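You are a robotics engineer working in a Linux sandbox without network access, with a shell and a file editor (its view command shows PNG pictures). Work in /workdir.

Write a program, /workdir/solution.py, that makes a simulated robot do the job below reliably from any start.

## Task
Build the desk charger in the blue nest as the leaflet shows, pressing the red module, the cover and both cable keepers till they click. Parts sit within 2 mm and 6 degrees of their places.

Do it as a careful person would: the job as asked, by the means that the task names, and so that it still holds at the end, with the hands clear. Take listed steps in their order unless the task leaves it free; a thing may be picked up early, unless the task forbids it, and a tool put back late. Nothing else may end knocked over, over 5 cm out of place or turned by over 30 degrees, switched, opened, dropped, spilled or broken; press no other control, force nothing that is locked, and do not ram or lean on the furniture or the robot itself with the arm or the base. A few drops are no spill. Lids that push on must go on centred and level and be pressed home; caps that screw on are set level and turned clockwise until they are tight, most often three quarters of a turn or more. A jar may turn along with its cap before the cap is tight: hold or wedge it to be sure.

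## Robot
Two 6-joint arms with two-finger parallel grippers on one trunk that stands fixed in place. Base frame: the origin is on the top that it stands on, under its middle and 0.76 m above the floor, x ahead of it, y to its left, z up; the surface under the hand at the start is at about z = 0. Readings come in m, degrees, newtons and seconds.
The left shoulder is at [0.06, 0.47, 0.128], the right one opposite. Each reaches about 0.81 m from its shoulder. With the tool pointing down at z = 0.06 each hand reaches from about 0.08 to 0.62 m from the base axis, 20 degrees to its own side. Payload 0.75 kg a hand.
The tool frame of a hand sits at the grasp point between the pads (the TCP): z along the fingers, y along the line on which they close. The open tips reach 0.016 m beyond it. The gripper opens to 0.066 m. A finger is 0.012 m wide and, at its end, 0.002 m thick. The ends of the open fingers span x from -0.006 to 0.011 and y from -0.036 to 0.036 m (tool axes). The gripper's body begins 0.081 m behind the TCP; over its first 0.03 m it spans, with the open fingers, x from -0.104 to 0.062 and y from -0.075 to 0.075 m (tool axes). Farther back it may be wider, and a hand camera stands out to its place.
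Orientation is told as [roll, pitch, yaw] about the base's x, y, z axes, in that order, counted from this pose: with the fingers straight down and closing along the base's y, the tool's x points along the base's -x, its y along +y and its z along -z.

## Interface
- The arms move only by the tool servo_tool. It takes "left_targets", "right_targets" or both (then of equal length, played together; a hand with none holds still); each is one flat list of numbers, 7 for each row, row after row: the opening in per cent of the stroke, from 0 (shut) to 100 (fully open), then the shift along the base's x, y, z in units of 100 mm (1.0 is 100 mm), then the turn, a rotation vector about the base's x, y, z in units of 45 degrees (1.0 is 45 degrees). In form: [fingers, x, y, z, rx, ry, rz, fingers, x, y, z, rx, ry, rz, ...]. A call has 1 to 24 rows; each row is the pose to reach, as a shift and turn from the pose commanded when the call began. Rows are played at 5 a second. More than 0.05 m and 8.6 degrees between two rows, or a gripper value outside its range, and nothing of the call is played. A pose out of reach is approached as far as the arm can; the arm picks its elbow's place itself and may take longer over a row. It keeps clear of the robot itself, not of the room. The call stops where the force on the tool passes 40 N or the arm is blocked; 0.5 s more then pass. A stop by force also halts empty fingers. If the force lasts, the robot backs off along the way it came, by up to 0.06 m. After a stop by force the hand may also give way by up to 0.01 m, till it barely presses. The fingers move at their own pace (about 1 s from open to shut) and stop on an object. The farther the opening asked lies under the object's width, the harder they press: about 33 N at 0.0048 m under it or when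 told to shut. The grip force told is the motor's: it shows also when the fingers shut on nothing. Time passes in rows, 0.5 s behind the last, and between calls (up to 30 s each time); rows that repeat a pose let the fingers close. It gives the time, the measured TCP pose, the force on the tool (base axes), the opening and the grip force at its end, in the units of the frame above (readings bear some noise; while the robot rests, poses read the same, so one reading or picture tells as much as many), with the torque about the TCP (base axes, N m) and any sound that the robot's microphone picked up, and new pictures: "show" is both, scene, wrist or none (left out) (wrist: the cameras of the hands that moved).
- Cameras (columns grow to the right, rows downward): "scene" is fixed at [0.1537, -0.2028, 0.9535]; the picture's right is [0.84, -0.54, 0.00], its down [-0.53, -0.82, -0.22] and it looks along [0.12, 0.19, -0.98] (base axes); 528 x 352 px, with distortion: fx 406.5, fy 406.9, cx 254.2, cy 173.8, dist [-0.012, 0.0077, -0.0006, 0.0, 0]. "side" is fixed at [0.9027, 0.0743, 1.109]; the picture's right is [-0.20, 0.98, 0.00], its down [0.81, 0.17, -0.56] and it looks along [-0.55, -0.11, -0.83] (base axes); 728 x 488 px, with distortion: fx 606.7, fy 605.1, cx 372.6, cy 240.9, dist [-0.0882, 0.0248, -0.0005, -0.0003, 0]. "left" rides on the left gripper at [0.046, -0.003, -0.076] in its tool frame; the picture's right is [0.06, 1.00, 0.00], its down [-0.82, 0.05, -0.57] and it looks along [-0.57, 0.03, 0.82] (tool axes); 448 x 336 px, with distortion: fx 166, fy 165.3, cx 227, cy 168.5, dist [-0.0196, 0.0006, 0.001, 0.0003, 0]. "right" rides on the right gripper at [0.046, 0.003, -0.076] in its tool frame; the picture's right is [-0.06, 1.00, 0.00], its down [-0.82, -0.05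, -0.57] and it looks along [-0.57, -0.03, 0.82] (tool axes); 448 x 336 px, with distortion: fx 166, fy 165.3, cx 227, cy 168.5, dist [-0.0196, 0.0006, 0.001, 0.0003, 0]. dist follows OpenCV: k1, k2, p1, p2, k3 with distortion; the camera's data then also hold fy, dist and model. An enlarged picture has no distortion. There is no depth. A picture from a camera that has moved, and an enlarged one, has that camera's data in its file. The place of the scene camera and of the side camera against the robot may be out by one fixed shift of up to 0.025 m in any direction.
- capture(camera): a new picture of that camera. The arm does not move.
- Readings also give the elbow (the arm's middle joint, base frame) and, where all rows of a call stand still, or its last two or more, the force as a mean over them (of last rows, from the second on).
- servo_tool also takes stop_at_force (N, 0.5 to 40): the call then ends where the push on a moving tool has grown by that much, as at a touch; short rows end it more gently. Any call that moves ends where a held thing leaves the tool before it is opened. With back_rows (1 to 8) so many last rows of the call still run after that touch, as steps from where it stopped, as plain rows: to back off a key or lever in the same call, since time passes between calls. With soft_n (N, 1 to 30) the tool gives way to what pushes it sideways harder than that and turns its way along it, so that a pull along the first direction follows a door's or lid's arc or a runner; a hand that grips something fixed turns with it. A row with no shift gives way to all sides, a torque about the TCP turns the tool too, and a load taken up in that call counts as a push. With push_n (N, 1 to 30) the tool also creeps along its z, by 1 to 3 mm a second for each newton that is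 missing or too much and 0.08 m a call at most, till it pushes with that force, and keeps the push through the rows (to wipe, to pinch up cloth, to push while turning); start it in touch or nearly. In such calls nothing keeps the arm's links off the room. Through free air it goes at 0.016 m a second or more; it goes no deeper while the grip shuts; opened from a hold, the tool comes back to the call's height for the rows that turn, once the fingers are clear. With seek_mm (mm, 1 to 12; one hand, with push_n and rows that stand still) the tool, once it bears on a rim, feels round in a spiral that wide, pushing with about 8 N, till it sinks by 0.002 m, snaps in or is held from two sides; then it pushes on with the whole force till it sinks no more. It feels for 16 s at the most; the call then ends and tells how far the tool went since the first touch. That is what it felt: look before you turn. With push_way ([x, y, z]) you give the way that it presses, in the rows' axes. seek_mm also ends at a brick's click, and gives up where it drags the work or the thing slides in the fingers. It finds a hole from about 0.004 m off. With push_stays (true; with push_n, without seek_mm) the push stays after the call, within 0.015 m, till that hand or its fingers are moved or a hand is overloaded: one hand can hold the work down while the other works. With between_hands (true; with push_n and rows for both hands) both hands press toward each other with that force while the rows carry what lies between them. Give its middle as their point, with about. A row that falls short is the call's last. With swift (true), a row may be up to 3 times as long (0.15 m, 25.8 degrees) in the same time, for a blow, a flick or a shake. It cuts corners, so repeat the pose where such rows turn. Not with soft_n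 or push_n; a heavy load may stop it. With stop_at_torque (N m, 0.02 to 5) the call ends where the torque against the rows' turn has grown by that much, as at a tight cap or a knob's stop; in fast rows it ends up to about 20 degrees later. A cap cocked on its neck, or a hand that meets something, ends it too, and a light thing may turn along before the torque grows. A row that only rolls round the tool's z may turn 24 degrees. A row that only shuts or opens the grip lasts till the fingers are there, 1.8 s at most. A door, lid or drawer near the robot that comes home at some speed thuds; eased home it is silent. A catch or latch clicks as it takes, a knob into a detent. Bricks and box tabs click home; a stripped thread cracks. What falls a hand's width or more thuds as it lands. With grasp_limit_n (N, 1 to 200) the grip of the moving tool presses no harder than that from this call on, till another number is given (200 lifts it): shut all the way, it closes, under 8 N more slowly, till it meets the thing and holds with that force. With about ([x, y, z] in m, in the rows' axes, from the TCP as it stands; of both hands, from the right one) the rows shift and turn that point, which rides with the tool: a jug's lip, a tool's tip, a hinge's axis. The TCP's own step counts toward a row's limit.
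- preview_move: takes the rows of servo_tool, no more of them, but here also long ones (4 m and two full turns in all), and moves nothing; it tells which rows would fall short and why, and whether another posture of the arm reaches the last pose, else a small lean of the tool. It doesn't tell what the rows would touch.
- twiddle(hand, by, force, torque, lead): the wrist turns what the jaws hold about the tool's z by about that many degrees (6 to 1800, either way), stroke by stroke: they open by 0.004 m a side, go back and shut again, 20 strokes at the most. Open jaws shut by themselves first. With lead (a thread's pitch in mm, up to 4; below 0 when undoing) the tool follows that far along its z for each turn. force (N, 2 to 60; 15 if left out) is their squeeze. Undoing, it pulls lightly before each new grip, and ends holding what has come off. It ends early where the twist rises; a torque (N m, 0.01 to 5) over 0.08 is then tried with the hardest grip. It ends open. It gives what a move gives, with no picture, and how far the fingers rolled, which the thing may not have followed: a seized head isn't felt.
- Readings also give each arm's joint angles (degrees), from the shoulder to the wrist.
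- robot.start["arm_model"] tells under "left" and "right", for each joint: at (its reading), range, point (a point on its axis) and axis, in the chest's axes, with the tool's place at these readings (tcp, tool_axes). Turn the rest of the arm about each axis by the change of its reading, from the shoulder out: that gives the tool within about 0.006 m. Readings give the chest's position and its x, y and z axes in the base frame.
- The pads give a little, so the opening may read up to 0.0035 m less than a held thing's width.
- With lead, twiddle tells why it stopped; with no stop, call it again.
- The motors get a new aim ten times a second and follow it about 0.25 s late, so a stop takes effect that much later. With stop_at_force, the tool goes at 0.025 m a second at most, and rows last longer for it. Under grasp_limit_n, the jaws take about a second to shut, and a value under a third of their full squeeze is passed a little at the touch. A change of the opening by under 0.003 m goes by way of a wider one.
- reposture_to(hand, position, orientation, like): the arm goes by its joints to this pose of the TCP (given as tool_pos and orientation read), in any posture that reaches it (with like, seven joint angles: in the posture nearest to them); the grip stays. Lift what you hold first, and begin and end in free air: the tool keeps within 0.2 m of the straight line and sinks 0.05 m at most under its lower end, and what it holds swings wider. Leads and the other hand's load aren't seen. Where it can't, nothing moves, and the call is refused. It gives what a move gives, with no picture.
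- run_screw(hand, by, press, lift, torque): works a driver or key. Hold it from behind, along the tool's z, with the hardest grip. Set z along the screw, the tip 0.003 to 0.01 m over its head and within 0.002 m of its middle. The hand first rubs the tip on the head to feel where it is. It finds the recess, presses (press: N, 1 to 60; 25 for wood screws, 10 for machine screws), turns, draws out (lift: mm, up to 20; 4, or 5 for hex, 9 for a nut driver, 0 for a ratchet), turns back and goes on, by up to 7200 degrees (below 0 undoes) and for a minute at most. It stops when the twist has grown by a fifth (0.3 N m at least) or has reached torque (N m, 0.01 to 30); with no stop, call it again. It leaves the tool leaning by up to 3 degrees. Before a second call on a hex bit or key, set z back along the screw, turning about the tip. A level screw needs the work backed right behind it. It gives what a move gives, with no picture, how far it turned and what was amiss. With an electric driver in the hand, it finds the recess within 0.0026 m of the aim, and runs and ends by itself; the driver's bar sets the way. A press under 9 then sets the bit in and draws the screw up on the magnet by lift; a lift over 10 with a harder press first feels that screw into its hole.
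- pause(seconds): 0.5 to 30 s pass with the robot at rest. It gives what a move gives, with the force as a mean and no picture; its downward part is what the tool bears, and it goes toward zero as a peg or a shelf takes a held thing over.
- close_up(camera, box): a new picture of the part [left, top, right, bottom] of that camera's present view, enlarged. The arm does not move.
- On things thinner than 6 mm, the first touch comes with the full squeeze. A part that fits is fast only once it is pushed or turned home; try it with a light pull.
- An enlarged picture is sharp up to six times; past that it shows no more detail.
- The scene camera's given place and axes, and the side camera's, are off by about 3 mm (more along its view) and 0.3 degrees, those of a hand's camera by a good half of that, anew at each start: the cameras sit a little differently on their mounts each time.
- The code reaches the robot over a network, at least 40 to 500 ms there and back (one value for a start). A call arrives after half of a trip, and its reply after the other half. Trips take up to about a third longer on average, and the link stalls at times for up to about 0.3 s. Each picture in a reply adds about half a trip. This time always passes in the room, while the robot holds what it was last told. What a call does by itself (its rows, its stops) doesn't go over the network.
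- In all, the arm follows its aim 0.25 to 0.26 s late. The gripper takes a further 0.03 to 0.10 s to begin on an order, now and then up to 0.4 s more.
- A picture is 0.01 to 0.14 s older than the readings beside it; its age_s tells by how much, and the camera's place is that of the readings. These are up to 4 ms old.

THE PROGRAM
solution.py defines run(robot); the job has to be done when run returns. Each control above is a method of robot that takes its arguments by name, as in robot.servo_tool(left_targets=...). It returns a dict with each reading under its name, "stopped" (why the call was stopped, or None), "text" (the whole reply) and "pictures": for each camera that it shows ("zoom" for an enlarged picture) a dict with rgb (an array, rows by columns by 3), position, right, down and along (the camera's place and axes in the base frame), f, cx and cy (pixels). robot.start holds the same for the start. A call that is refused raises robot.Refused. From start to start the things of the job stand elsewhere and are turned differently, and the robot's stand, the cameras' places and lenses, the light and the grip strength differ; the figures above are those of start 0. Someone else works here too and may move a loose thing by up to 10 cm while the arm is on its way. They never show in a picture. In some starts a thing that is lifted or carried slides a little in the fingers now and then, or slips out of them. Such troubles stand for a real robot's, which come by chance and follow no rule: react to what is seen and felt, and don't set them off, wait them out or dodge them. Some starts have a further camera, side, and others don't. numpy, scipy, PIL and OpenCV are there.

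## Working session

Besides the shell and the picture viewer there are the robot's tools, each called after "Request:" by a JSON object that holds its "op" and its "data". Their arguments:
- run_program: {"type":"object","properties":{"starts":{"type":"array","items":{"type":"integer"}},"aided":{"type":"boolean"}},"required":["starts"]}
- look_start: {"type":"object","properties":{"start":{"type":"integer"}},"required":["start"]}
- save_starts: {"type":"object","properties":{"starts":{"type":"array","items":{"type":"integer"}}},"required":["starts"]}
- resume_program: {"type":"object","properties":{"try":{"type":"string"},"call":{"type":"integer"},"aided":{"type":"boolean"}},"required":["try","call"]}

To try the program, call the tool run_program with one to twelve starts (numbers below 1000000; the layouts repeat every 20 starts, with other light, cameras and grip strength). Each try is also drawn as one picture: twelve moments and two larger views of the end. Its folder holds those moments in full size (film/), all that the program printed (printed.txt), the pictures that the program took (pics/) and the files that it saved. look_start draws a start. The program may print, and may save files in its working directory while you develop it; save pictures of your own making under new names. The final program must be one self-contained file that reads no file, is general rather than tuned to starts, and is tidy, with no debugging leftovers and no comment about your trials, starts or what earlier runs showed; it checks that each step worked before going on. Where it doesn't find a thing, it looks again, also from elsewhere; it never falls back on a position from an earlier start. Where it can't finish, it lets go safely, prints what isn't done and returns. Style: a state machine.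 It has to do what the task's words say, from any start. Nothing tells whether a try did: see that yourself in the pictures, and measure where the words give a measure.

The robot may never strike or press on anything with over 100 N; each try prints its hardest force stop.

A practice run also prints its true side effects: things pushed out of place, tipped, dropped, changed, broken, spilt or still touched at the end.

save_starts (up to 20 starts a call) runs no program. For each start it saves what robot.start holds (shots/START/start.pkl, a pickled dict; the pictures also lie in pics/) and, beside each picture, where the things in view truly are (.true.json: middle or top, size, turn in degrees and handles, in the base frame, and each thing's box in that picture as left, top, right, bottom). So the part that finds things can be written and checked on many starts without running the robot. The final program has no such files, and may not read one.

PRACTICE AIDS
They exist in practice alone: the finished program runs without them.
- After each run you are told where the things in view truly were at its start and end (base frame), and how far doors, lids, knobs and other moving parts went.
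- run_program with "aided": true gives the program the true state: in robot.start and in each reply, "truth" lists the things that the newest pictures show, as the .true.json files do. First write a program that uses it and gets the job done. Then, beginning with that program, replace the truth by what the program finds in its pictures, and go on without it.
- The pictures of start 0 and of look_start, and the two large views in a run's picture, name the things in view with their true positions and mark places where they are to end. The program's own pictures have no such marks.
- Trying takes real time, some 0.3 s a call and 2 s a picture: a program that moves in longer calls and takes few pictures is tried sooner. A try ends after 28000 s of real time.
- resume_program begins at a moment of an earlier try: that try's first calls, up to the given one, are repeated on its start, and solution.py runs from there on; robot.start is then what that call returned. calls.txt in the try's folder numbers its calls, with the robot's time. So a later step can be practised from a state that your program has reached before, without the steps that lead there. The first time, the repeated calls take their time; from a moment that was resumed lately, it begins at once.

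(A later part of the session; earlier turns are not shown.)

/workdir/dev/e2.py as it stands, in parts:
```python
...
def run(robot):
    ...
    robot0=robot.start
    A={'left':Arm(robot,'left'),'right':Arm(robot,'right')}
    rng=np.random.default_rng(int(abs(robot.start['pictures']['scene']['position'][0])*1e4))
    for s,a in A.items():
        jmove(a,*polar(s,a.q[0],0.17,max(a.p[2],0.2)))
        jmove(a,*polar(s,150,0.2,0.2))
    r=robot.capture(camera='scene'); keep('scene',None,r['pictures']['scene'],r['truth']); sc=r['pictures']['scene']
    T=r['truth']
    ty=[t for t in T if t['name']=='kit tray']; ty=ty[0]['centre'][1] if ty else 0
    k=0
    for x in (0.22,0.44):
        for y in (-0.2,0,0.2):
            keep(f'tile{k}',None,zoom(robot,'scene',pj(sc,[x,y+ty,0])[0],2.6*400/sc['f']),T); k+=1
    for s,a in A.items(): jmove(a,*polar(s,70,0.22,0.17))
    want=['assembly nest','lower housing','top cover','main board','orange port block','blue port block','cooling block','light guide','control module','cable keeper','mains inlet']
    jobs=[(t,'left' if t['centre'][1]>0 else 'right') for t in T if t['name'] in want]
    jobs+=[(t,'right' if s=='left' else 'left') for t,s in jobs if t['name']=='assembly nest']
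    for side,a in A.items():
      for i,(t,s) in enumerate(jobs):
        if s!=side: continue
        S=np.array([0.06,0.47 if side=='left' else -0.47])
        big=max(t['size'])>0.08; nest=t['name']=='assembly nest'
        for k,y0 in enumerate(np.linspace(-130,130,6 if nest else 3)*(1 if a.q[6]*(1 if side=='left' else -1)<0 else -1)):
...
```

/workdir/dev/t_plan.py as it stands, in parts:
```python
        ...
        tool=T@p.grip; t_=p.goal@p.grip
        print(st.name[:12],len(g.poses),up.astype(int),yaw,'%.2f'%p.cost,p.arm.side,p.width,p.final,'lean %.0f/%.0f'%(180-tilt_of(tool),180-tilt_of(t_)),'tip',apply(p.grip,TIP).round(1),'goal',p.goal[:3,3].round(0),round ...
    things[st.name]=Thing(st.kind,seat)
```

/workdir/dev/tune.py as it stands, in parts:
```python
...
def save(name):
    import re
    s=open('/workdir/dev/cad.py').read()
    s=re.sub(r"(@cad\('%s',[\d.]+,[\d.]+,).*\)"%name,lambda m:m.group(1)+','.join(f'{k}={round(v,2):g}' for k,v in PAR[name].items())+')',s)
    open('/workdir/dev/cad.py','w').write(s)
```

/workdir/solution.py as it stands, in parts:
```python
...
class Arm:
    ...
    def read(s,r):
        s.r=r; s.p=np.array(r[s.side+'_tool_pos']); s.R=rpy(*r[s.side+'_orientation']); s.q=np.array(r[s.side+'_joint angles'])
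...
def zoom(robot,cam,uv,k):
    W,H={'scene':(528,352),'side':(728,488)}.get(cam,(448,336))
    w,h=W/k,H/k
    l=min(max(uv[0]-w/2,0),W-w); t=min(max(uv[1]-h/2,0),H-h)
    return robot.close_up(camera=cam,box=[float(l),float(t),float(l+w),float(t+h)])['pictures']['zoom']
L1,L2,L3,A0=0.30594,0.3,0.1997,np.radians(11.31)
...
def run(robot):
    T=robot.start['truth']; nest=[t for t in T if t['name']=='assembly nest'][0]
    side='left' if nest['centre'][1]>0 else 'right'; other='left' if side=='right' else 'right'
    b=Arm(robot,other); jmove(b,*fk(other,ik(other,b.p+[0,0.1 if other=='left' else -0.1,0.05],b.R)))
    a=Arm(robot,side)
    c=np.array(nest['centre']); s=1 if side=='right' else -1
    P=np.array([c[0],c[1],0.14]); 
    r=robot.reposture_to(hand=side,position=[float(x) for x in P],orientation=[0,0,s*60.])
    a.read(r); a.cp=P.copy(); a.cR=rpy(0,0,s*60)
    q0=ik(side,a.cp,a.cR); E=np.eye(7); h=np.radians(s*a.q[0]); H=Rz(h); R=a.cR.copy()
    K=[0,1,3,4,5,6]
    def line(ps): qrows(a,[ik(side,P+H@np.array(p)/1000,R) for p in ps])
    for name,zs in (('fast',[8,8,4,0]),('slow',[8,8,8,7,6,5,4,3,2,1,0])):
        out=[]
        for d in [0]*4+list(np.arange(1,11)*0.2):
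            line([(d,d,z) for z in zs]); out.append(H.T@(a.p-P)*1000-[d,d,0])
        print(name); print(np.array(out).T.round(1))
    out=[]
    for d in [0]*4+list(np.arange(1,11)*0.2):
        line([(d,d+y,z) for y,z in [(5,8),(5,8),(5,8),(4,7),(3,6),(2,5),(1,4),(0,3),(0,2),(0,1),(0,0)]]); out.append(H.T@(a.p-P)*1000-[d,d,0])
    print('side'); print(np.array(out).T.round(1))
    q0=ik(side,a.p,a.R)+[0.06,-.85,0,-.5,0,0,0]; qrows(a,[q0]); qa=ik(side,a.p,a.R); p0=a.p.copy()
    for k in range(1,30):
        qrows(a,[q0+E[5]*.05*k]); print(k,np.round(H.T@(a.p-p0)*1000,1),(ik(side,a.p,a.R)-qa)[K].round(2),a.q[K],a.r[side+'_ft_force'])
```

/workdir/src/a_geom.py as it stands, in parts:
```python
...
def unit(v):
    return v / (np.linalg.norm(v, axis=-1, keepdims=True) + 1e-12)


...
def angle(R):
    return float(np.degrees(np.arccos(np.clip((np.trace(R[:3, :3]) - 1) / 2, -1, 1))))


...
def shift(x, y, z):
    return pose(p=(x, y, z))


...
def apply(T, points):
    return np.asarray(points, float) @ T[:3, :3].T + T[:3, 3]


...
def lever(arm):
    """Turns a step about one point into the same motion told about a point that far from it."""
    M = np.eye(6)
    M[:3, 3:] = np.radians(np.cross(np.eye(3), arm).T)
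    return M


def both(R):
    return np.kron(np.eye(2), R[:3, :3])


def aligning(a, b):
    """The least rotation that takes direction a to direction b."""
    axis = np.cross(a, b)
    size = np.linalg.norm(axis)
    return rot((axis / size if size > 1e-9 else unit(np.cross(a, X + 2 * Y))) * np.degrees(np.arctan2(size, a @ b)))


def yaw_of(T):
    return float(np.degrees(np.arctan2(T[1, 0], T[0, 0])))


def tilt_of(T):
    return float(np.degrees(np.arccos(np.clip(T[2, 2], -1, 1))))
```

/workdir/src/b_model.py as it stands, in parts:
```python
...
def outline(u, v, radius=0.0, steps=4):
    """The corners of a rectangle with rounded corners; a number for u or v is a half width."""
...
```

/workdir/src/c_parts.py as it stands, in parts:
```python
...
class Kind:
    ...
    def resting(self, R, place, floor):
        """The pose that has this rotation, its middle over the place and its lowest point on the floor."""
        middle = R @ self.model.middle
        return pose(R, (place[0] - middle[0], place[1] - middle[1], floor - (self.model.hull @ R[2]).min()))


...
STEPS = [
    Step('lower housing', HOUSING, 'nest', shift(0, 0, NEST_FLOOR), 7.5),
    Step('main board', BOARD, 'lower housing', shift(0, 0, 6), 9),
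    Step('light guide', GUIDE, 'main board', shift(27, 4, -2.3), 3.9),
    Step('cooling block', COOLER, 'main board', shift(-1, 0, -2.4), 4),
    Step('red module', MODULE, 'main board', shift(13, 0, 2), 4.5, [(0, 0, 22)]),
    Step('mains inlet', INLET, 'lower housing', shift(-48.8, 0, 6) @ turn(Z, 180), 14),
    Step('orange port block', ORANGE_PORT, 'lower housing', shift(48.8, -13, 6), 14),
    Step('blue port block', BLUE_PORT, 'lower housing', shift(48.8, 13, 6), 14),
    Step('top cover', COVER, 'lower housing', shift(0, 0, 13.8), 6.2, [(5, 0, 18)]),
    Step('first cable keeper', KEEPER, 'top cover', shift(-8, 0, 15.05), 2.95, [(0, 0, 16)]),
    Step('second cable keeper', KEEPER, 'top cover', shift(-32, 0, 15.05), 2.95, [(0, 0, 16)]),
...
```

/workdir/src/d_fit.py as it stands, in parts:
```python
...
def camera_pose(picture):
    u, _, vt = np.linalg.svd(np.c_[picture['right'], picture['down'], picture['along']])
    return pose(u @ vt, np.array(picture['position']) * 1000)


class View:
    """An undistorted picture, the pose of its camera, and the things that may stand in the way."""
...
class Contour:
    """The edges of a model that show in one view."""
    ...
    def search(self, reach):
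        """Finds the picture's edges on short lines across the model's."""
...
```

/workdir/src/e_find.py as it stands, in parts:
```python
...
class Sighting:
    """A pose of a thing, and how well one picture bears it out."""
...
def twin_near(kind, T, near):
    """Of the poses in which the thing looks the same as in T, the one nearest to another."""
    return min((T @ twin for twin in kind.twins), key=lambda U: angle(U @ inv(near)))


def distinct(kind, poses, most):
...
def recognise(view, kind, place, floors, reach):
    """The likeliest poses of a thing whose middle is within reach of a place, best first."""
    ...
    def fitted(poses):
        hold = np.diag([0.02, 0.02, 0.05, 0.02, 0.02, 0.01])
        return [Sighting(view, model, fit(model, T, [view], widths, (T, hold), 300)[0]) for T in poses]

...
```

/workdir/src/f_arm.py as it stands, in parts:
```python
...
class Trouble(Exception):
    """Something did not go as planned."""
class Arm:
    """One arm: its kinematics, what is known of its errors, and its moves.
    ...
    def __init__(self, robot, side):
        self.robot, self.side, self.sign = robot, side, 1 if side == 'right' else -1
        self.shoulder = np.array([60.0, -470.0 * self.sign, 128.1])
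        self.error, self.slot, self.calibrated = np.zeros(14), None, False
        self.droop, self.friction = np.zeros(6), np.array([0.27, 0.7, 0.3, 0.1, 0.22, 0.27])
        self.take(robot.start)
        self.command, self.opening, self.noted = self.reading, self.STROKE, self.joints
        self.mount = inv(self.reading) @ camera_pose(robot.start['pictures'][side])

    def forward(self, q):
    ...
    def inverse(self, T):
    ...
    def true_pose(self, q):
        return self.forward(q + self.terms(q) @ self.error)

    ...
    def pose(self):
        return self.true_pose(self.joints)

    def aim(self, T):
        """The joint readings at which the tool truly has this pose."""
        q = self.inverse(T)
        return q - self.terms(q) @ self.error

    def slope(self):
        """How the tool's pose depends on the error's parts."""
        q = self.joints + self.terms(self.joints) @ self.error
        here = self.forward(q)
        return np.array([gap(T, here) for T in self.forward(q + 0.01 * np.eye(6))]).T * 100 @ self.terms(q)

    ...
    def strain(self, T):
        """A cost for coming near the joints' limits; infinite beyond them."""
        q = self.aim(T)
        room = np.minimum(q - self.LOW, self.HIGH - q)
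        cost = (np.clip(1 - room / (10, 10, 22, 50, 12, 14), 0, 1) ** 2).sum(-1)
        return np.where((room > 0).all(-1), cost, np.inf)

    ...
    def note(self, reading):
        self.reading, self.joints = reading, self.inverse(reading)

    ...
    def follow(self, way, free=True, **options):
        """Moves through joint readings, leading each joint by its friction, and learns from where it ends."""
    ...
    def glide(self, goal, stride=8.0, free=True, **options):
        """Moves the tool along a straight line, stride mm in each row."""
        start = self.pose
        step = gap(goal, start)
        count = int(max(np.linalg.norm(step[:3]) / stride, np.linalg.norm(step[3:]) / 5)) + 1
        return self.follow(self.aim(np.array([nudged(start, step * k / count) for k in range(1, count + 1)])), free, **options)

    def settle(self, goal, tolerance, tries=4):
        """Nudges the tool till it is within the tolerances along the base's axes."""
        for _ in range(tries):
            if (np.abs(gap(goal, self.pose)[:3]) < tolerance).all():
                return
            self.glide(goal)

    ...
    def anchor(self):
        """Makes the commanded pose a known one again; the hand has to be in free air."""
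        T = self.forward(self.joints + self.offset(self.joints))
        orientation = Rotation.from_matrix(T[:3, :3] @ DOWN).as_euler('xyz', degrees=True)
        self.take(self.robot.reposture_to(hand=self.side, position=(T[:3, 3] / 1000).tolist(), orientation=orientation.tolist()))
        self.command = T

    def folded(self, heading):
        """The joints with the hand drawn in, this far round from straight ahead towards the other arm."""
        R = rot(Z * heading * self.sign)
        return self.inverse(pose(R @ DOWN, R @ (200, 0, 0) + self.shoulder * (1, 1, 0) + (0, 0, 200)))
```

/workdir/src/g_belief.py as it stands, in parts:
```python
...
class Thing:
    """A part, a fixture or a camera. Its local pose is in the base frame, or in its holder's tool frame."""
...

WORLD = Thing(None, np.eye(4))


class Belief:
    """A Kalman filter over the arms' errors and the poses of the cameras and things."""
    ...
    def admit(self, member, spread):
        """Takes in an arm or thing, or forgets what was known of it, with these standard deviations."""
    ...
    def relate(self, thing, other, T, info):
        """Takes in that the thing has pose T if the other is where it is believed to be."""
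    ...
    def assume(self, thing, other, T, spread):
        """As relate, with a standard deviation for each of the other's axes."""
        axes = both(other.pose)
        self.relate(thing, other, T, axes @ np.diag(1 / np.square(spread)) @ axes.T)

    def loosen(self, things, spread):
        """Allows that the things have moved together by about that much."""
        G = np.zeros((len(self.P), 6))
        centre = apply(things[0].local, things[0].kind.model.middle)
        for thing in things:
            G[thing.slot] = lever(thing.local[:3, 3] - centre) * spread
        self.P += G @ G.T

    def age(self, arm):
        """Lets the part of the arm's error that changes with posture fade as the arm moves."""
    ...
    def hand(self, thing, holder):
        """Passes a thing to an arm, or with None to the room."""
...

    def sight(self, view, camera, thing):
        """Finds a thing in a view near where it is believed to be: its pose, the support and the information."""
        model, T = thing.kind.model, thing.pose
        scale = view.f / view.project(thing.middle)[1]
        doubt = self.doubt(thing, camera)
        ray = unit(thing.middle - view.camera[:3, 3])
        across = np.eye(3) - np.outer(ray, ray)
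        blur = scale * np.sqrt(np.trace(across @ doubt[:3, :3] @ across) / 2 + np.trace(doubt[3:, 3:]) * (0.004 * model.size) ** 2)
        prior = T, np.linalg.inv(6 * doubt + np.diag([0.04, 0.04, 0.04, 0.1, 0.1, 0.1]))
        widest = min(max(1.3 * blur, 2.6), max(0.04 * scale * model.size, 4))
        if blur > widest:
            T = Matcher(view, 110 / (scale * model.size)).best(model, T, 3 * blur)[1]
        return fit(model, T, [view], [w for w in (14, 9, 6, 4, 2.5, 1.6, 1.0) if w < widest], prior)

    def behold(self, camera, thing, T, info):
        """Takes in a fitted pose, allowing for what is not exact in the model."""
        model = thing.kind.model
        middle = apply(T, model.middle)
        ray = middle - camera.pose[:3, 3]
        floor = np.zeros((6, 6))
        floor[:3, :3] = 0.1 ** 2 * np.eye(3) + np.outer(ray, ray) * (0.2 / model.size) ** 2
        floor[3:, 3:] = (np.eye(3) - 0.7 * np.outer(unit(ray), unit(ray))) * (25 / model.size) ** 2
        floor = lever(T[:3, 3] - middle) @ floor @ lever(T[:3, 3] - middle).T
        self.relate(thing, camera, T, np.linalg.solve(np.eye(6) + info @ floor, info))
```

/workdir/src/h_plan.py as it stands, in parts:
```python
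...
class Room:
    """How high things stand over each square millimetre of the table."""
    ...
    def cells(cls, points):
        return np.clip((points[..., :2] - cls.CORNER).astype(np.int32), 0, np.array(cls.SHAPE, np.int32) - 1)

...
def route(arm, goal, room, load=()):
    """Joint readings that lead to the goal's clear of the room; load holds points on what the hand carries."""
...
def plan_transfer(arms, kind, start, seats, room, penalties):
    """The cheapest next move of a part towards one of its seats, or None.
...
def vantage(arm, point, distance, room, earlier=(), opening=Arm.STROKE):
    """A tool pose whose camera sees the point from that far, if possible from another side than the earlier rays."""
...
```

```bash
cd /workdir; python - <<'E'
s=open('src/f_arm.py').read()
s=s.replace('''        self.mount = inv(self.reading) @ camera_pose(robot.start['pictures'][side])
''','''        picture = robot.start['pictures'][side]
        self.mount = inv(self.reading) @ camera_pose(picture)
        self.camera = Camera(side, picture, self.mount, self)
''')
s=s.replace('''    def slope(self):''','''    def fingers(self):
        return [Thing(FINGERS[s], shift(0, s * self.width / 2, 0), self) for s in SIDES]

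    def slope(self):''')
open('src/f_arm.py','w').write(s)
s=open('src/g_belief.py').read()
s=s.replace('''WORLD = Thing(None, np.eye(4))
''','''class Camera(Thing):
    def __init__(self, name, picture, local, holder=None):
        super().__init__(None, local, holder)
        self.name, self.f, self.centre = name, picture['f'], np.array([picture['cx'], picture['cy']])
        self.shape = np.array(picture['rgb'].shape[1::-1])

    def close_up(self, robot, point, field):
        """An enlarged picture of a field that wide, in mm, round a point."""
        local = apply(inv(self.pose), point)
        size = self.shape * np.clip(field / local[2] * self.f / self.shape[1], 1 / 6, 1)
        corner = np.clip(local[:2] / local[2] * self.f + self.centre - size / 2, 0, self.shape - size)
        return robot.close_up(camera=self.name, box=np.r_[corner, corner + size].tolist())['pictures']['zoom']


WORLD = Thing(None, np.eye(4))
''')
s=s.replace('''    def sight(self, view, camera, thing):
        """Finds a thing in a view near where it is believed to be: its pose, the support and the information."""''','''    def sight(self, view, camera, thing, slack=np.zeros(6)):
        """Finds a thing in a view near where it is believed to be, or within the slack of that.

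        Returns its pose, the share of its edges found and the information in them.
        """''')
s=s.replace('''        doubt = self.doubt(thing, camera)
        ray''','''        axes = both(thing.holder.pose if thing.holder else np.eye(4))
        doubt = self.doubt(thing, camera) + axes @ np.diag(np.square(slack)) @ axes.T
        ray''')
s=s.replace('''    def behold(self, camera, thing, T, info):
        """Takes in a fitted pose, allowing for what is not exact in the model."""
        model = thing.kind.model
        middle = apply(T, model.middle)
        ray = middle - camera.pose[:3, 3]
        floor = np.zeros((6, 6))
        floor[:3, :3] = 0.1 ** 2 * np.eye(3) + np.outer(ray, ray) * (0.2 / model.size) ** 2
        floor[3:, 3:] = (np.eye(3) - 0.7 * np.outer(unit(ray), unit(ray))) * (25 / model.size) ** 2
        floor = lever(T[:3, 3] - middle) @ floor @ lever(T[:3, 3] - middle).T
        self.relate(thing, camera, T, np.linalg.solve(np.eye(6) + info @ floor, info))
''','''    def surprise(self, thing, other, T, info):
        """How far a measured pose is from the believed one, in standard deviations."""
        miss = gap(T, thing.pose)
        return float(np.sqrt(abs(miss @ np.linalg.solve(np.eye(6) + info @ self.doubt(thing, other), info @ miss))))


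def tempered(info, model, T, eye):
    """The information of a fit, less what is lost because the model is not exact."""
    middle = apply(T, model.middle)
    ray = middle - eye
    floor = np.zeros((6, 6))
    floor[:3, :3] = (0.1 ** 2 + (0.0005 * np.linalg.norm(ray)) ** 2) * np.eye(3) + np.outer(ray, ray) * (0.25 / model.size) ** 2
    floor[3:, 3:] = (np.eye(3) - 0.7 * np.outer(unit(ray), unit(ray))) * (30 / model.size) ** 2
    floor = lever(T[:3, 3] - middle) @ floor @ lever(T[:3, 3] - middle).T
    return np.linalg.solve(np.eye(6) + info @ floor, info)
''')
open('src/g_belief.py','w').write(s)
E
cat > src/j_bench.py <<'E'


# ---------------------------------------------------------------- moving and looking

def spread(mm, degrees):
    return np.array([mm] * 3 + [degrees] * 3, float)


def sliding(mm, degrees):
    """The spread of a thing that stays on its level."""
    return np.array([mm, mm, 0.05 * mm, 0.05 * degrees, 0.05 * degrees, degrees])


def raised(T, height):
    return shift(0, 0, height) @ T


ANY = 1e3


class Bench:
    """The robot, and the things on the table as far as they are known."""

    def __init__(self, robot):
        self.robot, self.belief = robot, Belief()
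        self.arms = [Arm(robot, side) for side in ('left', 'right')]
        for arm in self.arms:
            self.belief.admit(arm, arm.SPREAD)
            self.belief.admit(arm.camera, spread(1.6, 0.2))
        self.arm = self.arms[0]
        self.tray, self.nest = Thing(TRAY, np.eye(4)), Thing(NEST, np.eye(4))
        self.parts, self.fitted = [], []
        self.clutter = np.zeros(Room.SHAPE, np.float32)

    def room(self, without=None):
        return Room(self.tray, [t for t in [self.nest] + self.parts if t is not without and not t.holder], self.clutter)

    def held(self):
        return next((t for t in self.parts if t.holder is self.arm), None)

    def go(self, goal):
        """Takes the working arm's tool to a pose in free air."""
        self.travel(self.arm, self.arm.aim(goal))

    def travel(self, arm, joints):
        load = [apply(t.local, t.kind.model.hull) for t in self.parts if t.holder is arm]
        if arm.follow(route(arm, joints, self.room(), *load)):
            raise Trouble(f'the {arm.side} arm was stopped on its way')

    def park(self, arm):
        if abs(arm.joints[0]) < 140:
            self.travel(arm, arm.folded(150))

    def use(self, arm):
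        """Makes this the working arm; the other one gets out of the way."""
        for other in self.arms:
            if other is not arm:
                self.park(other)
        self.arm = arm
        if not arm.calibrated:
            self.calibrate()

    def nearest_arm(self, point):
        """The arm to look at a point with; the working one if it is near enough."""
        return min(self.arms, key=lambda arm: np.linalg.norm((point - arm.shoulder)[:2]) - 70 * (arm is self.arm))

    def picture(self, point, field):
        arm = self.arm
        picture = arm.camera.close_up(self.robot, point, field)
        arm.note(camera_pose(picture) @ inv(arm.mount))
        self.belief.age(arm)
        return View(picture, arm.camera.pose)

    def view_of(self, point, distance, field, earlier=()):
        """Goes where the hand's camera sees the point, from another side than in the earlier views, and looks."""
        rays = [unit(point - view.camera[:3, 3]) for view in earlier]
        room = self.room()
        for farther in (0, 30, 70):
            tool = vantage(self.arm, point, distance + farther, room, rays)
            if tool is not None:
                self.arm.opening = Arm.STROKE
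                self.go(tool)
                return self.picture(point, field)
        raise Trouble('there is no place to look from')

    def shade(self, view, thing):
        """Tells the view where its camera is, and what may stand before the thing."""
        view.camera = self.arm.camera.pose
        eye, middle = view.camera[:3, 3], thing.middle
        view.blockers = [] if thing.kind in FINGERS.values() else [(f.kind.model, f.pose) for f in self.arm.fingers()]
        for other in [self.tray, self.nest] + self.parts:
            share = np.clip((other.middle - eye) @ (middle - eye) / ((middle - eye) @ (middle - eye)), 0, 1)
            distance = np.linalg.norm(eye + share * (middle - eye) - other.middle)
            if other is not thing and distance < (other.kind.model.size + thing.kind.model.size) / 2:
                view.blockers.append((other.kind.model, other.pose))

    def carried_by(self, thing):
        """The thing and all that moves with it."""
        chain = [self.nest] + self.fitted
        return chain[chain.index(thing):] if thing in chain[:2] else [thing]

    def track(self, view, thing, slack=None, need=0.45):
        """Corrects the belief by a view of a thing that may have moved by about the slack; tells if it was seen."""
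        belief, camera = self.belief, self.arm.camera
        self.shade(view, thing)
        T, support, info = belief.sight(view, camera, thing)
        if slack is not None:
            wider = belief.sight(view, camera, thing, slack)
            if wider[1] > support + 0.03:
                T, support, info = wider
        if support < need:
            return False
        info = tempered(info, thing.kind.model, T, view.camera[:3, 3])
        if slack is not None and belief.surprise(thing, camera, T, info) > 4:
            belief.loosen(self.carried_by(thing), slack)
        belief.relate(thing, camera, T, info)
        return True

    def adopt(self, view, thing, T):
        """Starts the belief about a thing afresh from its pose in the latest view."""
        thing.local = T
        self.belief.admit(thing, spread(30, 10))
        self.shade(view, thing)
        T, _, info = fit(thing.kind.model, T, [view], (2.5, 1.6, 1.0), (T, np.diag(1 / spread(1, 2) ** 2)))
        info = tempered(info + np.diag(1 / spread(2, 3) ** 2), thing.kind.model, T, view.camera[:3, 3])
        self.belief.relate(thing, self.arm.camera, T, info)

    def ground(self, thing, tolerance=(3.0, 9.0)):
        """Takes in that a thing lies flat on the table, if it seems to."""
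        kind, T = thing.kind, thing.pose
        up = max((twin[:3, :3] @ axis for twin in kind.twins for axis in kind.rests), key=lambda axis: T[2, :3] @ axis)
        if kind is GUIDE and abs(up[2]) < 0.5:
            up = unit(T[2, :3] * (1, 1, 0))
        flat = kind.resting(aligning(T[:3, :3] @ up, Z) @ T[:3, :3], thing.middle, 0)
        miss = gap(flat, T)
        if abs(miss[2]) < tolerance[0] and np.linalg.norm(miss[3:]) < tolerance[1]:
            tilt = 0.03 if kind in (NEST, TRAY) else 2.0 if kind is GUIDE and up[2] > 0.5 else 0.7
            self.belief.assume(thing, WORLD, flat, (ANY, ANY, 0.15, tilt, tilt, ANY))

    def calibrate(self):
        """Learns the working arm's errors from views of the nest, the tray and its own fingers."""
        arm, views = self.arm, []
        self.find_nest()
        for finger in arm.fingers():
            views = views or [self.picture(apply(arm.pose, (0, 0, -4)), 76)]
            self.track(views[0], finger, need=0.35)
        for _ in range(3):
            views.append(self.view_of(self.nest.middle, 175, 175, views[1:]))
            if not self.track(views[-1], self.nest):
                self.find_nest()
        self.track(self.view_of(self.tray.middle, 270, 400), self.tray, need=0.35)
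        arm.calibrated = True

    def find_nest(self):
        """Finds the nest with the hand's camera, and moves what is fitted in it along."""
        nest = self.nest
        view = self.view_of(nest.middle, 250, 330)
        self.shade(view, nest)
        view.blockers = view.blockers[:2]
        best = recognise(view, NEST, nest.middle, [0], 125)[0]
        if best.support < 0.42 or best.colour < 0.4:
            raise Trouble('the nest is not where it was')
        before = nest.pose
        self.adopt(view, nest, twin_near(NEST, best.T, before))
        self.ground(nest, (40, 15))
        for part in self.fitted:
            part.local = nest.pose @ inv(before) @ part.local
            self.belief.admit(part, spread(0.3, 0.5))
        if self.fitted:
            self.belief.loosen(self.fitted, sliding(1.5, 1))

    def floors(self, room, place, reach):
        """The levels on which a thing near the place may lie."""
        around = place[:2] + np.array([(0, 0), (1, 0), (0, 1), (-1, 0), (0, -1)]) * reach
        return sorted({min((0, TRAY_TOP, NEST_FLOOR + 7), key=lambda level: abs(level - h)) for h in room.height(around)})

    def locate(self, part, place, reach):
        """Looks at a place from two sides or more, and tells whether the part lies there."""
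        kind, model = part.kind, part.kind.model
        room, views, rivals = self.room(without=part), [], []

        def verdict(T):
            T = fit(model, T, views, (6, 4, 2.5), (T, np.diag(1 / spread(4, 12) ** 2)), 300)[0]
            hold = T, np.diag(1 / spread(0.5, 1.5) ** 2)
            seen = [Sighting(view, model, fit(model, T, [view], (2.5, 1.6, 1.0), hold, 300)[0]) for view in views]
            return np.mean([s.score for s in seen]), np.mean([s.support for s in seen]), np.mean([s.colour for s in seen]), T

        for count in range(1, 5):
            part.local = shift(*(place - part.middle)) @ part.local
            views.append(self.view_of(place, 125 + 0.45 * model.size, 1.1 * model.size + 2 * reach, views))
            self.shade(views[-1], part)
            fresh = [s.T for s in recognise(views[-1], kind, place, self.floors(room, place, reach), reach)]
            rivals = sorted(map(verdict, distinct(kind, [rival[3] for rival in rivals[:4]] + fresh, 8)), key=lambda r: -r[0])
            kept = distinct(kind, [rival[3] for rival in rivals], 4)
            rivals = [rival for rival in rivals if any(rival[3] is T for T in kept)]
            score, support, colour, T = rivals[0]
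            if support < 0.45 or colour < 0.55:
                if count > 1:
                    return False
                continue
            place, reach = apply(T, model.middle), 7
            if count > 1 and (len(rivals) < 2 or score - rivals[1][0] > 0.09 - 0.02 * count):
                break
        self.adopt(views[-1], part, T)
        self.belief.assume(part, WORLD, T, spread(0.8, 50 / model.size))
        self.ground(part)
        return True
E
cat > src/k_job.py <<'E'


# ---------------------------------------------------------------- the job

class Job:
    """The state machine. Each state is a method that returns the next one."""

    def __init__(self, robot):
        self.bench = Bench(robot)
        self.done, self.troubles, self.spoilt = 0, 0, []
        self.part = self.plan = None
        self.state = self.survey

    def run(self):
        while self.state:
            try:
                self.state = self.state()
            except Trouble as trouble:
                print(f'{self.step.name}: {trouble}')
                self.state = self.recover

    @property
    def step(self):
        return STEPS[self.done]

    @property
    def base(self):
        names = [step.name for step in STEPS]
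        return self.bench.fitted[names.index(self.step.base)] if self.step.base in names else self.bench.nest

    def seats(self):
        base = self.base
        return [base.pose @ twin @ self.step.seat for twin in (NEST.twins if base.kind is NEST else [np.eye(4)])]

    def seat(self):
        """The part's seat, turned as near to the part as it may be."""
        T = self.part.pose
        if self.part.holder and self.plan.final:
            T = self.plan.goal
        return min((twin_near(self.step.kind, seat, T) for seat in self.seats()), key=lambda seat: angle(seat @ inv(T)))

    def tool_for(self, T):
        """The tool's pose that puts the held part at T."""
        return T @ inv(self.part.local)

    def misfit(self):
        """The step from the seat to the part, in the seat's axes."""
        seat = self.seat()
        middle = shift(*self.step.kind.model.middle)
        return both(seat).T @ gap(self.part.pose @ middle, seat @ middle)

    def survey(self):
        for arm in self.bench.arms:
            arm.anchor()
        raise NotImplementedError

    def find(self):
        bench = self.bench
        self.part = next(part for part in bench.parts if part.kind is self.step.kind and part not in bench.fitted)
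        place = self.part.middle
        bench.use(bench.nearest_arm(place))
        if not bench.locate(self.part, place, 14):
            raise Trouble('not found')
        return self.choose

    def choose(self):
        bench, part = self.bench, self.part

        def penalties(arm, tools):
            cost = np.full(len(tools), 0.0 if arm is bench.arm else 0.4)
            for tool in self.spoilt:
                cost += 1.5 * (np.linalg.norm(tools[:, :3, :3] - tool[:3, :3], axis=(1, 2)) < 0.5)
            return cost

        self.plan = plan_transfer(bench.arms, part.kind, part.pose, self.seats(), bench.room(without=part), penalties)
        if self.plan is None:
            raise Trouble('there is no way to take hold of it')
        if self.plan.arm is not bench.arm:
            bench.use(self.plan.arm)
        return self.pick

    def pick(self):
        bench, part, plan = self.bench, self.part, self.plan
        arm, size = bench.arm, part.kind.model.size

        def above(height):
            tool = part.pose @ plan.grip
            return shift(*unit(Z - tool[2, 1] * tool[:3, 1]) * height) @ tool

        arm.opening = min(plan.width + PICK_SPARE, Arm.STROKE)
        bench.go(above(42))
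        arm.glide(above(28))
        if not bench.track(bench.picture(part.middle, 1.1 * size + 10), part, sliding(2, 3)):
            raise Trouble('it is no longer where it was seen')
        for height in (17, 4):
            arm.glide(above(height), 5)
            arm.settle(above(height), (0.9, 0.9, 1.5), 2)
        arm.glide(above(0), 2)
        arm.settle(above(0), (0.9, 0.9, 0.5), 2)
        arm.grip(0, grasp_limit_n=part.kind.squeeze)
        if not -4 < arm.width - plan.width < 2.5:
            self.spoilt.append(part.pose @ plan.grip)
            raise Trouble('the fingers did not close on it as planned')
        bench.belief.hand(part, arm)
        self.centre_in_pads((0.3, 2, 0.2, 4, 1, 4))
        arm.glide(raised(arm.pose, 12), 4, free=False)
        arm.glide(raised(arm.pose, 22))
        self.check_hold(bench.picture(part.middle, 1.1 * size + 10))
        return self.carry

    def centre_in_pads(self, slack):
        """Takes in that the pads have moved the part by about the slack, and hold it square between them."""
        part, belief = self.part, self.bench.belief
        belief.loosen([part], np.array(slack, float))
        closing = part.local[:3, :3] @ self.plan.grip[:3, 1]
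        grip = self.plan.grip[:3, 3] + self.plan.grip[:3, :3] @ TIP
        R = aligning(closing, Y) @ part.local[:3, :3]
        belief.assume(part, Thing(None, np.eye(4), part.holder), part.holder.pose @ pose(R, apply(part.local, grip) * (1, 0, 1) - R @ grip),
                      (ANY, 0.25, ANY, 1.5, ANY, 1.0))

    def check_hold(self, view):
        bench = self.bench
        if bench.arm.width < self.plan.width - 5:
            raise Trouble('it has slipped out of the fingers')
        if not bench.track(view, self.part, np.array([2, 0.2, 2, 2, 6, 1.5]), need=0.4):
            raise Trouble('it is not in the fingers as it should be')

    def carry(self):
        goal = self.seat() if self.plan.final else self.plan.goal
        self.bench.go(self.tool_for(raised(goal, 24 + self.step.sink * self.plan.final)))
        return self.align if self.plan.final else self.put_down

    def put_down(self):
        bench, part, goal = self.bench, self.part, self.plan.goal
        self.check_hold(bench.picture(part.middle, 1.1 * part.kind.model.size + 10))
        bench.arm.glide(self.tool_for(raised(goal, 4)), 5)
        bench.arm.glide(self.tool_for(raised(goal, -1)), 1.5, free=False)
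        self.let_go(PICK_SPARE)
        return self.find

    def let_go(self, spare):
        bench, arm = self.bench, self.bench.arm
        bench.belief.hand(self.part, None)
        arm.grip(self.plan.width + spare)
        arm.glide(raised(arm.pose, 12), 3, free=False)
        arm.glide(raised(arm.pose, 16))

    def look_at_work(self, point, field):
        """Looks at the nest and what is fitted in it."""
        bench = self.bench
        view = bench.picture(point, field)
        seen = [bench.track(view, thing, sliding(1, 1)) for thing in dict.fromkeys([self.base, *bench.fitted[:1], bench.nest])]
        return view, seen[0]

    def align(self):
        bench, step = self.bench, self.step
        for height, field in ((16, 45), (4, 25)):
            bench.arm.glide(self.tool_for(raised(self.seat(), step.sink + height)), 5)
            view, seen = self.look_at_work(self.seat()[:3, 3] + (0, 0, 0.5 * step.kind.model.high[2] + step.sink),
                                           max(0.9 * step.kind.model.size, 45) + field)
            self.check_hold(view)
        return self.insert

    def insert(self):
        bench, step, arm = self.bench, self.step, self.bench.arm
        for attempt in range(8):
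            hover = self.tool_for(raised(self.seat(), step.sink + 2))
            arm.glide(hover, 2, free=attempt == 0)
            arm.settle(hover, (0.3, 0.3, 1.2), 4)
            arm.glide(self.tool_for(raised(self.seat(), step.sink - 3)), 1, free=False)
            if self.misfit()[2] < step.sink - 1.2:
                arm.glide(self.tool_for(raised(self.seat(), -2)), 1.5, free=False)
            view, seen = self.look_at_work(self.part.middle, max(0.9 * step.kind.model.size, 45) + 20)
            self.check_hold(view)
            if self.misfit()[2] < (step.sink - 1.2 if step.press else 1.0):
                self.let_go(SEAT_SPARE)
                return self.press if step.press else self.check
        raise Trouble('it does not go in')

    def press(self):
        bench, step, arm = self.bench, self.step, self.bench.arm
        bench.belief.loosen([self.part], spread(0.5, 1.5))
        bench.track(bench.picture(self.part.middle, 0.9 * step.kind.model.size + 25), self.part, spread(1, 3))
        arm.opening = 0
        for spot in step.press:
            point = apply(self.part.pose, spot)
            heading = np.degrees(np.arctan2(*(point - arm.shoulder)[1::-1]))
            leans = np.repeat((0, 8, 16, 24), 2)
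            R = np.array([rot(Z * heading) @ rot(Y * -lean) @ rot(Z * (yaw_of(self.part.pose) - heading + 90 + 180 * k)) @ DOWN
                          for k, lean in enumerate(leans)])
            tools = pose(R, point - R @ TIP)
            cost = arm.strain(tools) + (leans / 16) ** 2 + np.abs(arm.aim(tools) - arm.joints)[:, 5] / 400
            tool = tools[cost.argmin()]
            bench.go(raised(tool, 15))
            arm.glide(raised(tool, 3), 4)
            arm.settle(raised(tool, 3), (0.6, 0.6, 1.5), 3)
            for depth in (5, 10, 15, 20):
                stopped = arm.glide(raised(tool, -depth), 2, free=False)
                print('press', depth, gap(arm.pose, tool)[:3].round(1), arm.force, stopped, arm.text[-150:])
                if stopped or 'click' in arm.text:
                    break
            arm.glide(raised(tool, 8), 3, free=False)
            arm.opening = Arm.STROKE
            arm.glide(raised(tool, 30))
        return self.check

    def check(self):
        bench, part = self.bench, self.part
        bench.belief.loosen([part], spread(0.7, 1.5))
        if bench.fitted:
            bench.belief.loosen(bench.fitted + [part], sliding(0.4, 0.4))
        views = []
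        for _ in range(2):
            views.append(bench.view_of(part.middle, 125 + 0.4 * part.kind.model.size, max(part.kind.model.size, 50) + 25, views))
            seen = bench.track(views[-1], part, spread(1.5, 4))
            for thing in dict.fromkeys([self.base, *bench.fitted[:1], bench.nest]):
                bench.track(views[-1], thing, sliding(1, 1))
        misfit = self.misfit()
        print('CHECK', self.step.name, seen, misfit.round(2))
        if not seen or np.linalg.norm(misfit[:3]) > 2.5 or np.linalg.norm(misfit[3:5]) > 5:
            raise Trouble('it does not sit in its place')
        bench.fitted.append(part)
        self.done, self.troubles, self.spoilt = self.done + 1, 0, []
        return self.find if self.done < len(STEPS) else self.finish

    def recover(self):
        return None

    def finish(self):
        for arm in self.bench.arms:
            self.bench.park(arm)
        return None


def run(robot):
    Job(robot).run()
E
cat > dev/harness.py <<'E'


# ================= development harness (not part of the final program)
import pickle, os, sys, time, io, json, traceback
from PIL import Image
np.set_printoptions(precision=2, suppress=True, linewidth=200)
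CFG = json.load(open('/workdir/dev/cfg.json')) if False else CONFIG
LOGF = open('log.txt', 'w', buffering=1)
def log(*a): print(*a, file=LOGF)
_print = print
def print(*a, **k):
    _print(*a, **k)
    if 'file' not in k: _print('>>', *a, file=LOGF)
KINDS = {k: v for k, v in globals().items() if isinstance(v, Kind)}; KINDS.update(FP=FINGERS[1], FM=FINGERS[-1])
KNAME = {id(v): k for k, v in KINDS.items()}
def nm(t): return KNAME.get(id(t.kind), 'cam')
class Counted:
    def __init__(s, r): s.r, s.n, s.start, s.Refused, s.truth, s.pics, s.clock = r, 0, r.start, r.Refused, {}, 0, 0; s.see(r.start)
    def see(s, rep):
        s.clock = rep.get('clock', s.clock); s.last = rep
        names = {t['name'] for t in rep.get('truth', [])}
        for n in names: s.truth[n] = [t for t in rep['truth'] if t['name'] == n]
    def __getattr__(s, k):
        f = getattr(s.r, k)
        def g(**kw):
            rep = f(**kw); s.n += 1; s.see(rep)
            if rep.get('stopped'): log('   STOPPED', s.n, rep['stopped'])
            snd = {k: v for k, v in rep.items() if 'sound' in k or 'hear' in k}
            if snd: log('   SOUND', s.n, snd)
            return rep
        return g
class Pk(pickle.Pickler):
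    def persistent_id(s, o):
        if isinstance(o, Counted): return 'robot'
        if isinstance(o, Kind): return 'K' + KNAME[id(o)]
        if isinstance(o, type) and o.__name__ in globals() and globals()[o.__name__] is o: return 'C' + o.__name__
        if o is WORLD: return 'CWORLD'
class Up(pickle.Unpickler):
    def persistent_load(s, p): return ROBOT if p == 'robot' else KINDS[p[1:]] if p[0] == 'K' else globals()[p[1:]]
def flat(o):
    return o
def dump(job, name):
    import copyreg
    st = job.state; job.state = st.__name__
    cl = job.bench.clutter; job.bench.clutter = np.packbits(cl > 0)
    with open(name, 'wb') as f: Pk(f).dump((job, ROBOT.n))
    job.state = st; job.bench.clutter = cl
def load(name):
    job, n = Up(open(name, 'rb')).load(); ROBOT.n = n
    job.bench.clutter = np.unpackbits(job.bench.clutter).reshape(Room.SHAPE).astype(np.float32)
    job.state = getattr(job, CONFIG.get('state') or job.state)
    return job
def overlay(view, thing, T, ok):
    if not hasattr(view, 'im'): return
    c = Contour(view, thing.kind.model, T, 1500)
    if len(c.index) > 5:
        c.lay(T); c.search(4)
        for p, v in zip(c.pixels, c.support()):
            x, y = int(round(p[0])), int(round(p[1]))
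            if 0 <= x < view.im.shape[1] and 0 <= y < view.im.shape[0]: view.im[y, x] = ((0, 255, 255) if v > 0.35 else (255, 0, 255)) if ok else (255, 0, 0)
    Image.fromarray(view.im).save(view.name + 'o.png')
def wrap(cls, name):
    def deco(f):
        old = getattr(cls, name)
        def new(*a, **k): return f(old, *a, **k)
        new.__name__ = name
        setattr(cls, name, new)
    return deco
os.makedirs('v', exist_ok=True)
@wrap(Camera, 'close_up')
def _(old, cam, *a):
    p = old(cam, *a); ROBOT.pic = p; return p
@wrap(Bench, 'picture')
def _(old, b, point, field):
    v = old(b, point, field); v.name = 'v/%04d' % ROBOT.n; v.im = ROBOT.pic['rgb'].copy(); Image.fromarray(v.im).save(v.name + '.png')
    cv2.putText(v.im, v.name[2:], (2, 12), 0, 0.45, (255, 255, 0))
    with open(v.name + '.pkl', 'wb') as f:
        pickle.dump(dict(f=v.f, centre=v.centre, camera=v.camera, tool=b.arm.pose, width=b.arm.width, side=b.arm.side, q=b.arm.joints,
                         things=[(nm(t), t.pose, bool(t.holder), t in b.fitted) for t in [b.tray, b.nest] + b.parts], truth=ROBOT.last.get('truth')), f)
    return v
SEEN = []
@wrap(Belief, 'sight')
def _(old, *a, **k):
    r = old(*a, **k); SEEN.append(r); return r
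@wrap(Belief, 'surprise')
def _(old, *a):
    r = old(*a); Belief.last = r; return r
@wrap(Bench, 'track')
def _(old, b, view, thing, *a, **k):
    SEEN.clear(); Belief.last = -1
    before = thing.pose
    ok = old(b, view, thing, *a, **k)
    T = max(SEEN, key=lambda r: r[1])[0]
    log('   track', view.name[2:], nm(thing), 'OK' if ok else 'NO', 'sup', np.array([r[1] for r in SEEN]), 'inn', gap(T, before), 'z %.1f' % Belief.last)
    overlay(view, thing, T, ok)
    return ok
@wrap(Bench, 'adopt')
def _(old, b, view, thing, T):
    old(b, view, thing, T); overlay(view, thing, T, True)
    log('   adopt', view.name[2:], nm(thing), thing.middle, 'yaw %.1f tilt %.1f' % (yaw_of(T), tilt_of(T)))
@wrap(Arm, 'follow')
def _(old, arm, way, free=True, **k):
    q0 = arm.joints; r = old(arm, way, free, **k)
    log('     mv', ROBOT.n, arm.side[0], 'free' if free else 'cont', 'to', arm.pose[:3, 3], 'miss', gap(arm.pose, arm.true_pose(np.array(way[-1])))[:3], 'F', arm.force, 'w %.1f' % arm.width)
    if free and not r: MOVES.write(json.dumps([arm.side, list(q0), list(way[-1]), list(arm.joints), list(arm.inverse(arm.command)), list(arm.friction), len(way)]) + '\n')
    return r
MOVES = open('moves.txt', 'w', buffering=1)
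@wrap(Job, 'misfit')
def _(old, job):
    r = old(job); log('   misfit', r); return r
@wrap(Job, 'choose')
def _(old, job):
    r = old(job); p = job.plan
    log('   plan %.2f' % p.cost, p.arm.side, 'w', p.width, 'final' if p.final else 'stage', 'lean %.0f/%.0f' % (180 - tilt_of(job.part.pose @ p.grip), 180 - tilt_of(p.goal @ p.grip)), 'tip', apply(p.grip, TIP), 'goal', p.goal[:3, 3])
    return r
TN = {'lower housing': HOUSING, 'main board': BOARD, 'light guide': GUIDE, 'cooling block': COOLER, 'control module': MODULE, 'mains inlet': INLET,
      'orange port block': ORANGE_PORT, 'blue port block': BLUE_PORT, 'top cover': COVER, 'cable keeper': KEEPER}
def aided_survey(job):
    b = job.bench
    for arm in b.arms: arm.anchor()
    for arm in b.arms:
        arm.follow([arm.joints + (0, -4, 0, 0, 0, 0), arm.folded(max(abs(arm.joints[0]), 50)), arm.folded(150)])
    ROBOT.capture(camera='scene')
    def T_of(t, kind):
        R = rot(Z * (t['yaw'] + 180 * (kind is INLET))) @ (rot(Y * 90) if t.get('tilt', 0) > 45 else np.eye(3))
        return pose(R, np.array(t['centre']) * 1000 - R @ kind.model.middle)
    b.tray.local = T_of(ROBOT.truth['kit tray'][0], TRAY); b.tray.local[2, 3] = 0; b.belief.admit(b.tray, sliding(3, 0.6))
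    b.nest.local = T_of(ROBOT.truth['assembly nest'][0], NEST); b.belief.admit(b.nest, sliding(3, 1))
    for n, kind in TN.items():
        for t in ROBOT.truth.get(n, []):
            b.parts.append(Thing(kind, T_of(t, kind))); b.belief.admit(b.parts[-1], spread(5, 10))
    for n, h in (('closing jig', (45, 35)), ('torn foam tray', (60, 60))):
        for t in ROBOT.truth.get(n, []):
            P = apply(pose(rot(Z * t['yaw']), np.array(t['centre']) * 1000), np.c_[outline(t['size'][0] * 500, t['size'][1] * 500), np.zeros(4)])
            cv2.fillConvexPoly(b.clutter, Room.cells(P)[:, ::-1].copy(), 1.0)
    return job.find
if CONFIG.get('aided'):
    aided_survey.__name__ = 'survey'; Job.survey = aided_survey
def run(robot):
    global ROBOT
    ROBOT = Counted(robot)
    job = load(CONFIG['resume']) if CONFIG.get('resume') else Job(ROBOT)
    os.makedirs('st', exist_ok=True)
    t0 = time.time()
    def spy(name):
        old = getattr(Job, name)
        def new(job):
            job.state = getattr(job, name)
            dump(job, 'st/%04d_%s.pkl' % (ROBOT.n, name))
            log('STATE', ROBOT.n, STEPS[min(job.done, 10)].name, name, 't=%.0f real=%.0f' % (ROBOT.clock, time.time() - t0))
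            if job.done >= CONFIG.get('until', 99): return None
            return old(job)
        new.__name__ = name
        setattr(Job, name, new)
    for name in STATES: 
        if hasattr(Job, name): spy(name)
    job.state = getattr(job, job.state.__name__)
    try: job.run()
    except Exception: print(traceback.format_exc()[-1500:])
    print('END done', job.done, 'calls', ROBOT.n, 't=%.0f real=%.0f cpu=%.0f' % (ROBOT.clock, time.time() - t0, time.process_time()))
STATES = 'survey find choose pick carry put_down align insert release press check recover finish give_up search inspect'.split()
E
cat > dev/mk.py <<'E'
# usage: mk.py [final] | key=value ...
import sys,glob,json
code=''.join(open(f).read() for f in sorted(glob.glob('/workdir/src/*.py')))
if sys.argv[1:]!=['final']:
    cfg={}
    for a in sys.argv[1:]:
        k,v=a.split('='); cfg[k]=int(v) if v.lstrip('-').isdigit() else v
    if 'resume' in cfg: cfg['resume']=glob.glob('/workdir/runs/'+cfg['resume'])[0]; print(cfg['resume'])
    code+='\nCONFIG = %r\n'%cfg+open('/workdir/dev/harness.py').read()
    if 'extra' in cfg: code+=open('/workdir/dev/'+cfg['extra']).read()
compile(code,'solution.py','exec'); open('/workdir/solution.py','w').write(code)
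E
sed -i "s/^CFG = .*//" dev/harness.py; python dev/mk.py aided=1 until=2
```

```text
(no output)
```

Request:
{"op": "run_program", "data": {"starts": [7], "aided": true}}

```text
start 7: the program ran to its end; ended at 164 s after 98 calls; force stops 0; side effects: desk shell is still touched; picture: runs/014_start7/film.png
truly, at the start (base frame, m): assembly nest middle [0.179, -0.134, 0.011], turned 105.0 degrees; lower housing middle [0.457, 0.04, 0.02], turned -90.0 degrees; main board middle [0.308, -0.26, 0.02], turned -28.0 degrees; mains inlet middle [0.222, 0.046, 0.011], turned -91.0 degrees; blue port block middle [0.345, -0.148, 0.023], turned -165.0 degrees; orange port block middle [0.346, -0.082, 0.023], turned -73.0 degrees; cooling block middle [0.506, -0.225, 0.012], turned -180.0 degrees; light guide middle [0.177, 0.031, 0.016], turned 112.0 degrees; control module middle [0.325, 0.048, 0.018], turned -90.0 degrees; top cover middle [0.457, -0.088, 0.018], turned -90.0 degrees; cable keeper middle [0.275, 0.092, 0.008], turned 34.0 degrees; cable keeper middle [0.469, -0.186, 0.019], turned -88.0 degrees; closing jig middle [0.33, 0.17, 0.021], turned -90.0 degrees; kit tray middle [0.395, -0.072, 0.006], turned -90.0 degrees; feeder side door middle [0.445, -0.509, 0.271], turned to 0.0 degrees (shut 0.0, open 110.0); screwed charger board middle [0.475, 0.17, 0.02], turned -80.0 degrees
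truly, at the end (base frame, m): assembly nest middle [0.179, -0.134, 0.011], turned 105.0 degrees; lower housing middle [0.179, -0.135, 0.026], turned -76.0 degrees; main board middle [0.308, -0.26, 0.02], turned -28.0 degrees; mains inlet middle [0.222, 0.046, 0.011], turned -91.0 degrees; blue port block middle [0.344, -0.147, 0.023], turned -165.0 degrees; orange port block middle [0.346, -0.081, 0.023], turned -72.0 degrees; cooling block middle [0.506, -0.225, 0.012], turned -180.0 degrees; light guide middle [0.177, 0.031, 0.016], turned 112.0 degrees; control module middle [0.324, 0.048, 0.018], turned -90.0 degrees; top cover middle [0.456, -0.087, 0.018], turned -90.0 degrees; cable keeper middle [0.275, 0.092, 0.008], turned 34.0 degrees; cable keeper middle [0.469, -0.185, 0.019], turned -88.0 degrees; kit tray middle [0.394, -0.072, 0.006], turned -90.0 degrees; closing jig middle [0.33, 0.17, 0.021], turned -90.0 degrees; torn foam tray middle [0.446, -0.344, 0.01], turned -105.0 degrees; electric screwdriver middle [0.268, -0.52, 0.02], turned -33.0 degrees
truly, parts that move: feeder side door turns from 0 (shut) to 110 (open) degrees: 0 at the start, 0 to 0 on the way, 0 at the end; counter reset button slides from 0 (shut) to 3 (open) mm: -0 at the start, -0 to -0 on the way, -0 at the end; tester power button slides from 0 (shut) to 3 (open) mm: -0 at the start, -0 to -0 on the way, -0 at the end
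lower housing: it does not go in
END done 0 calls 98 t=163 real=124 cpu=9
```

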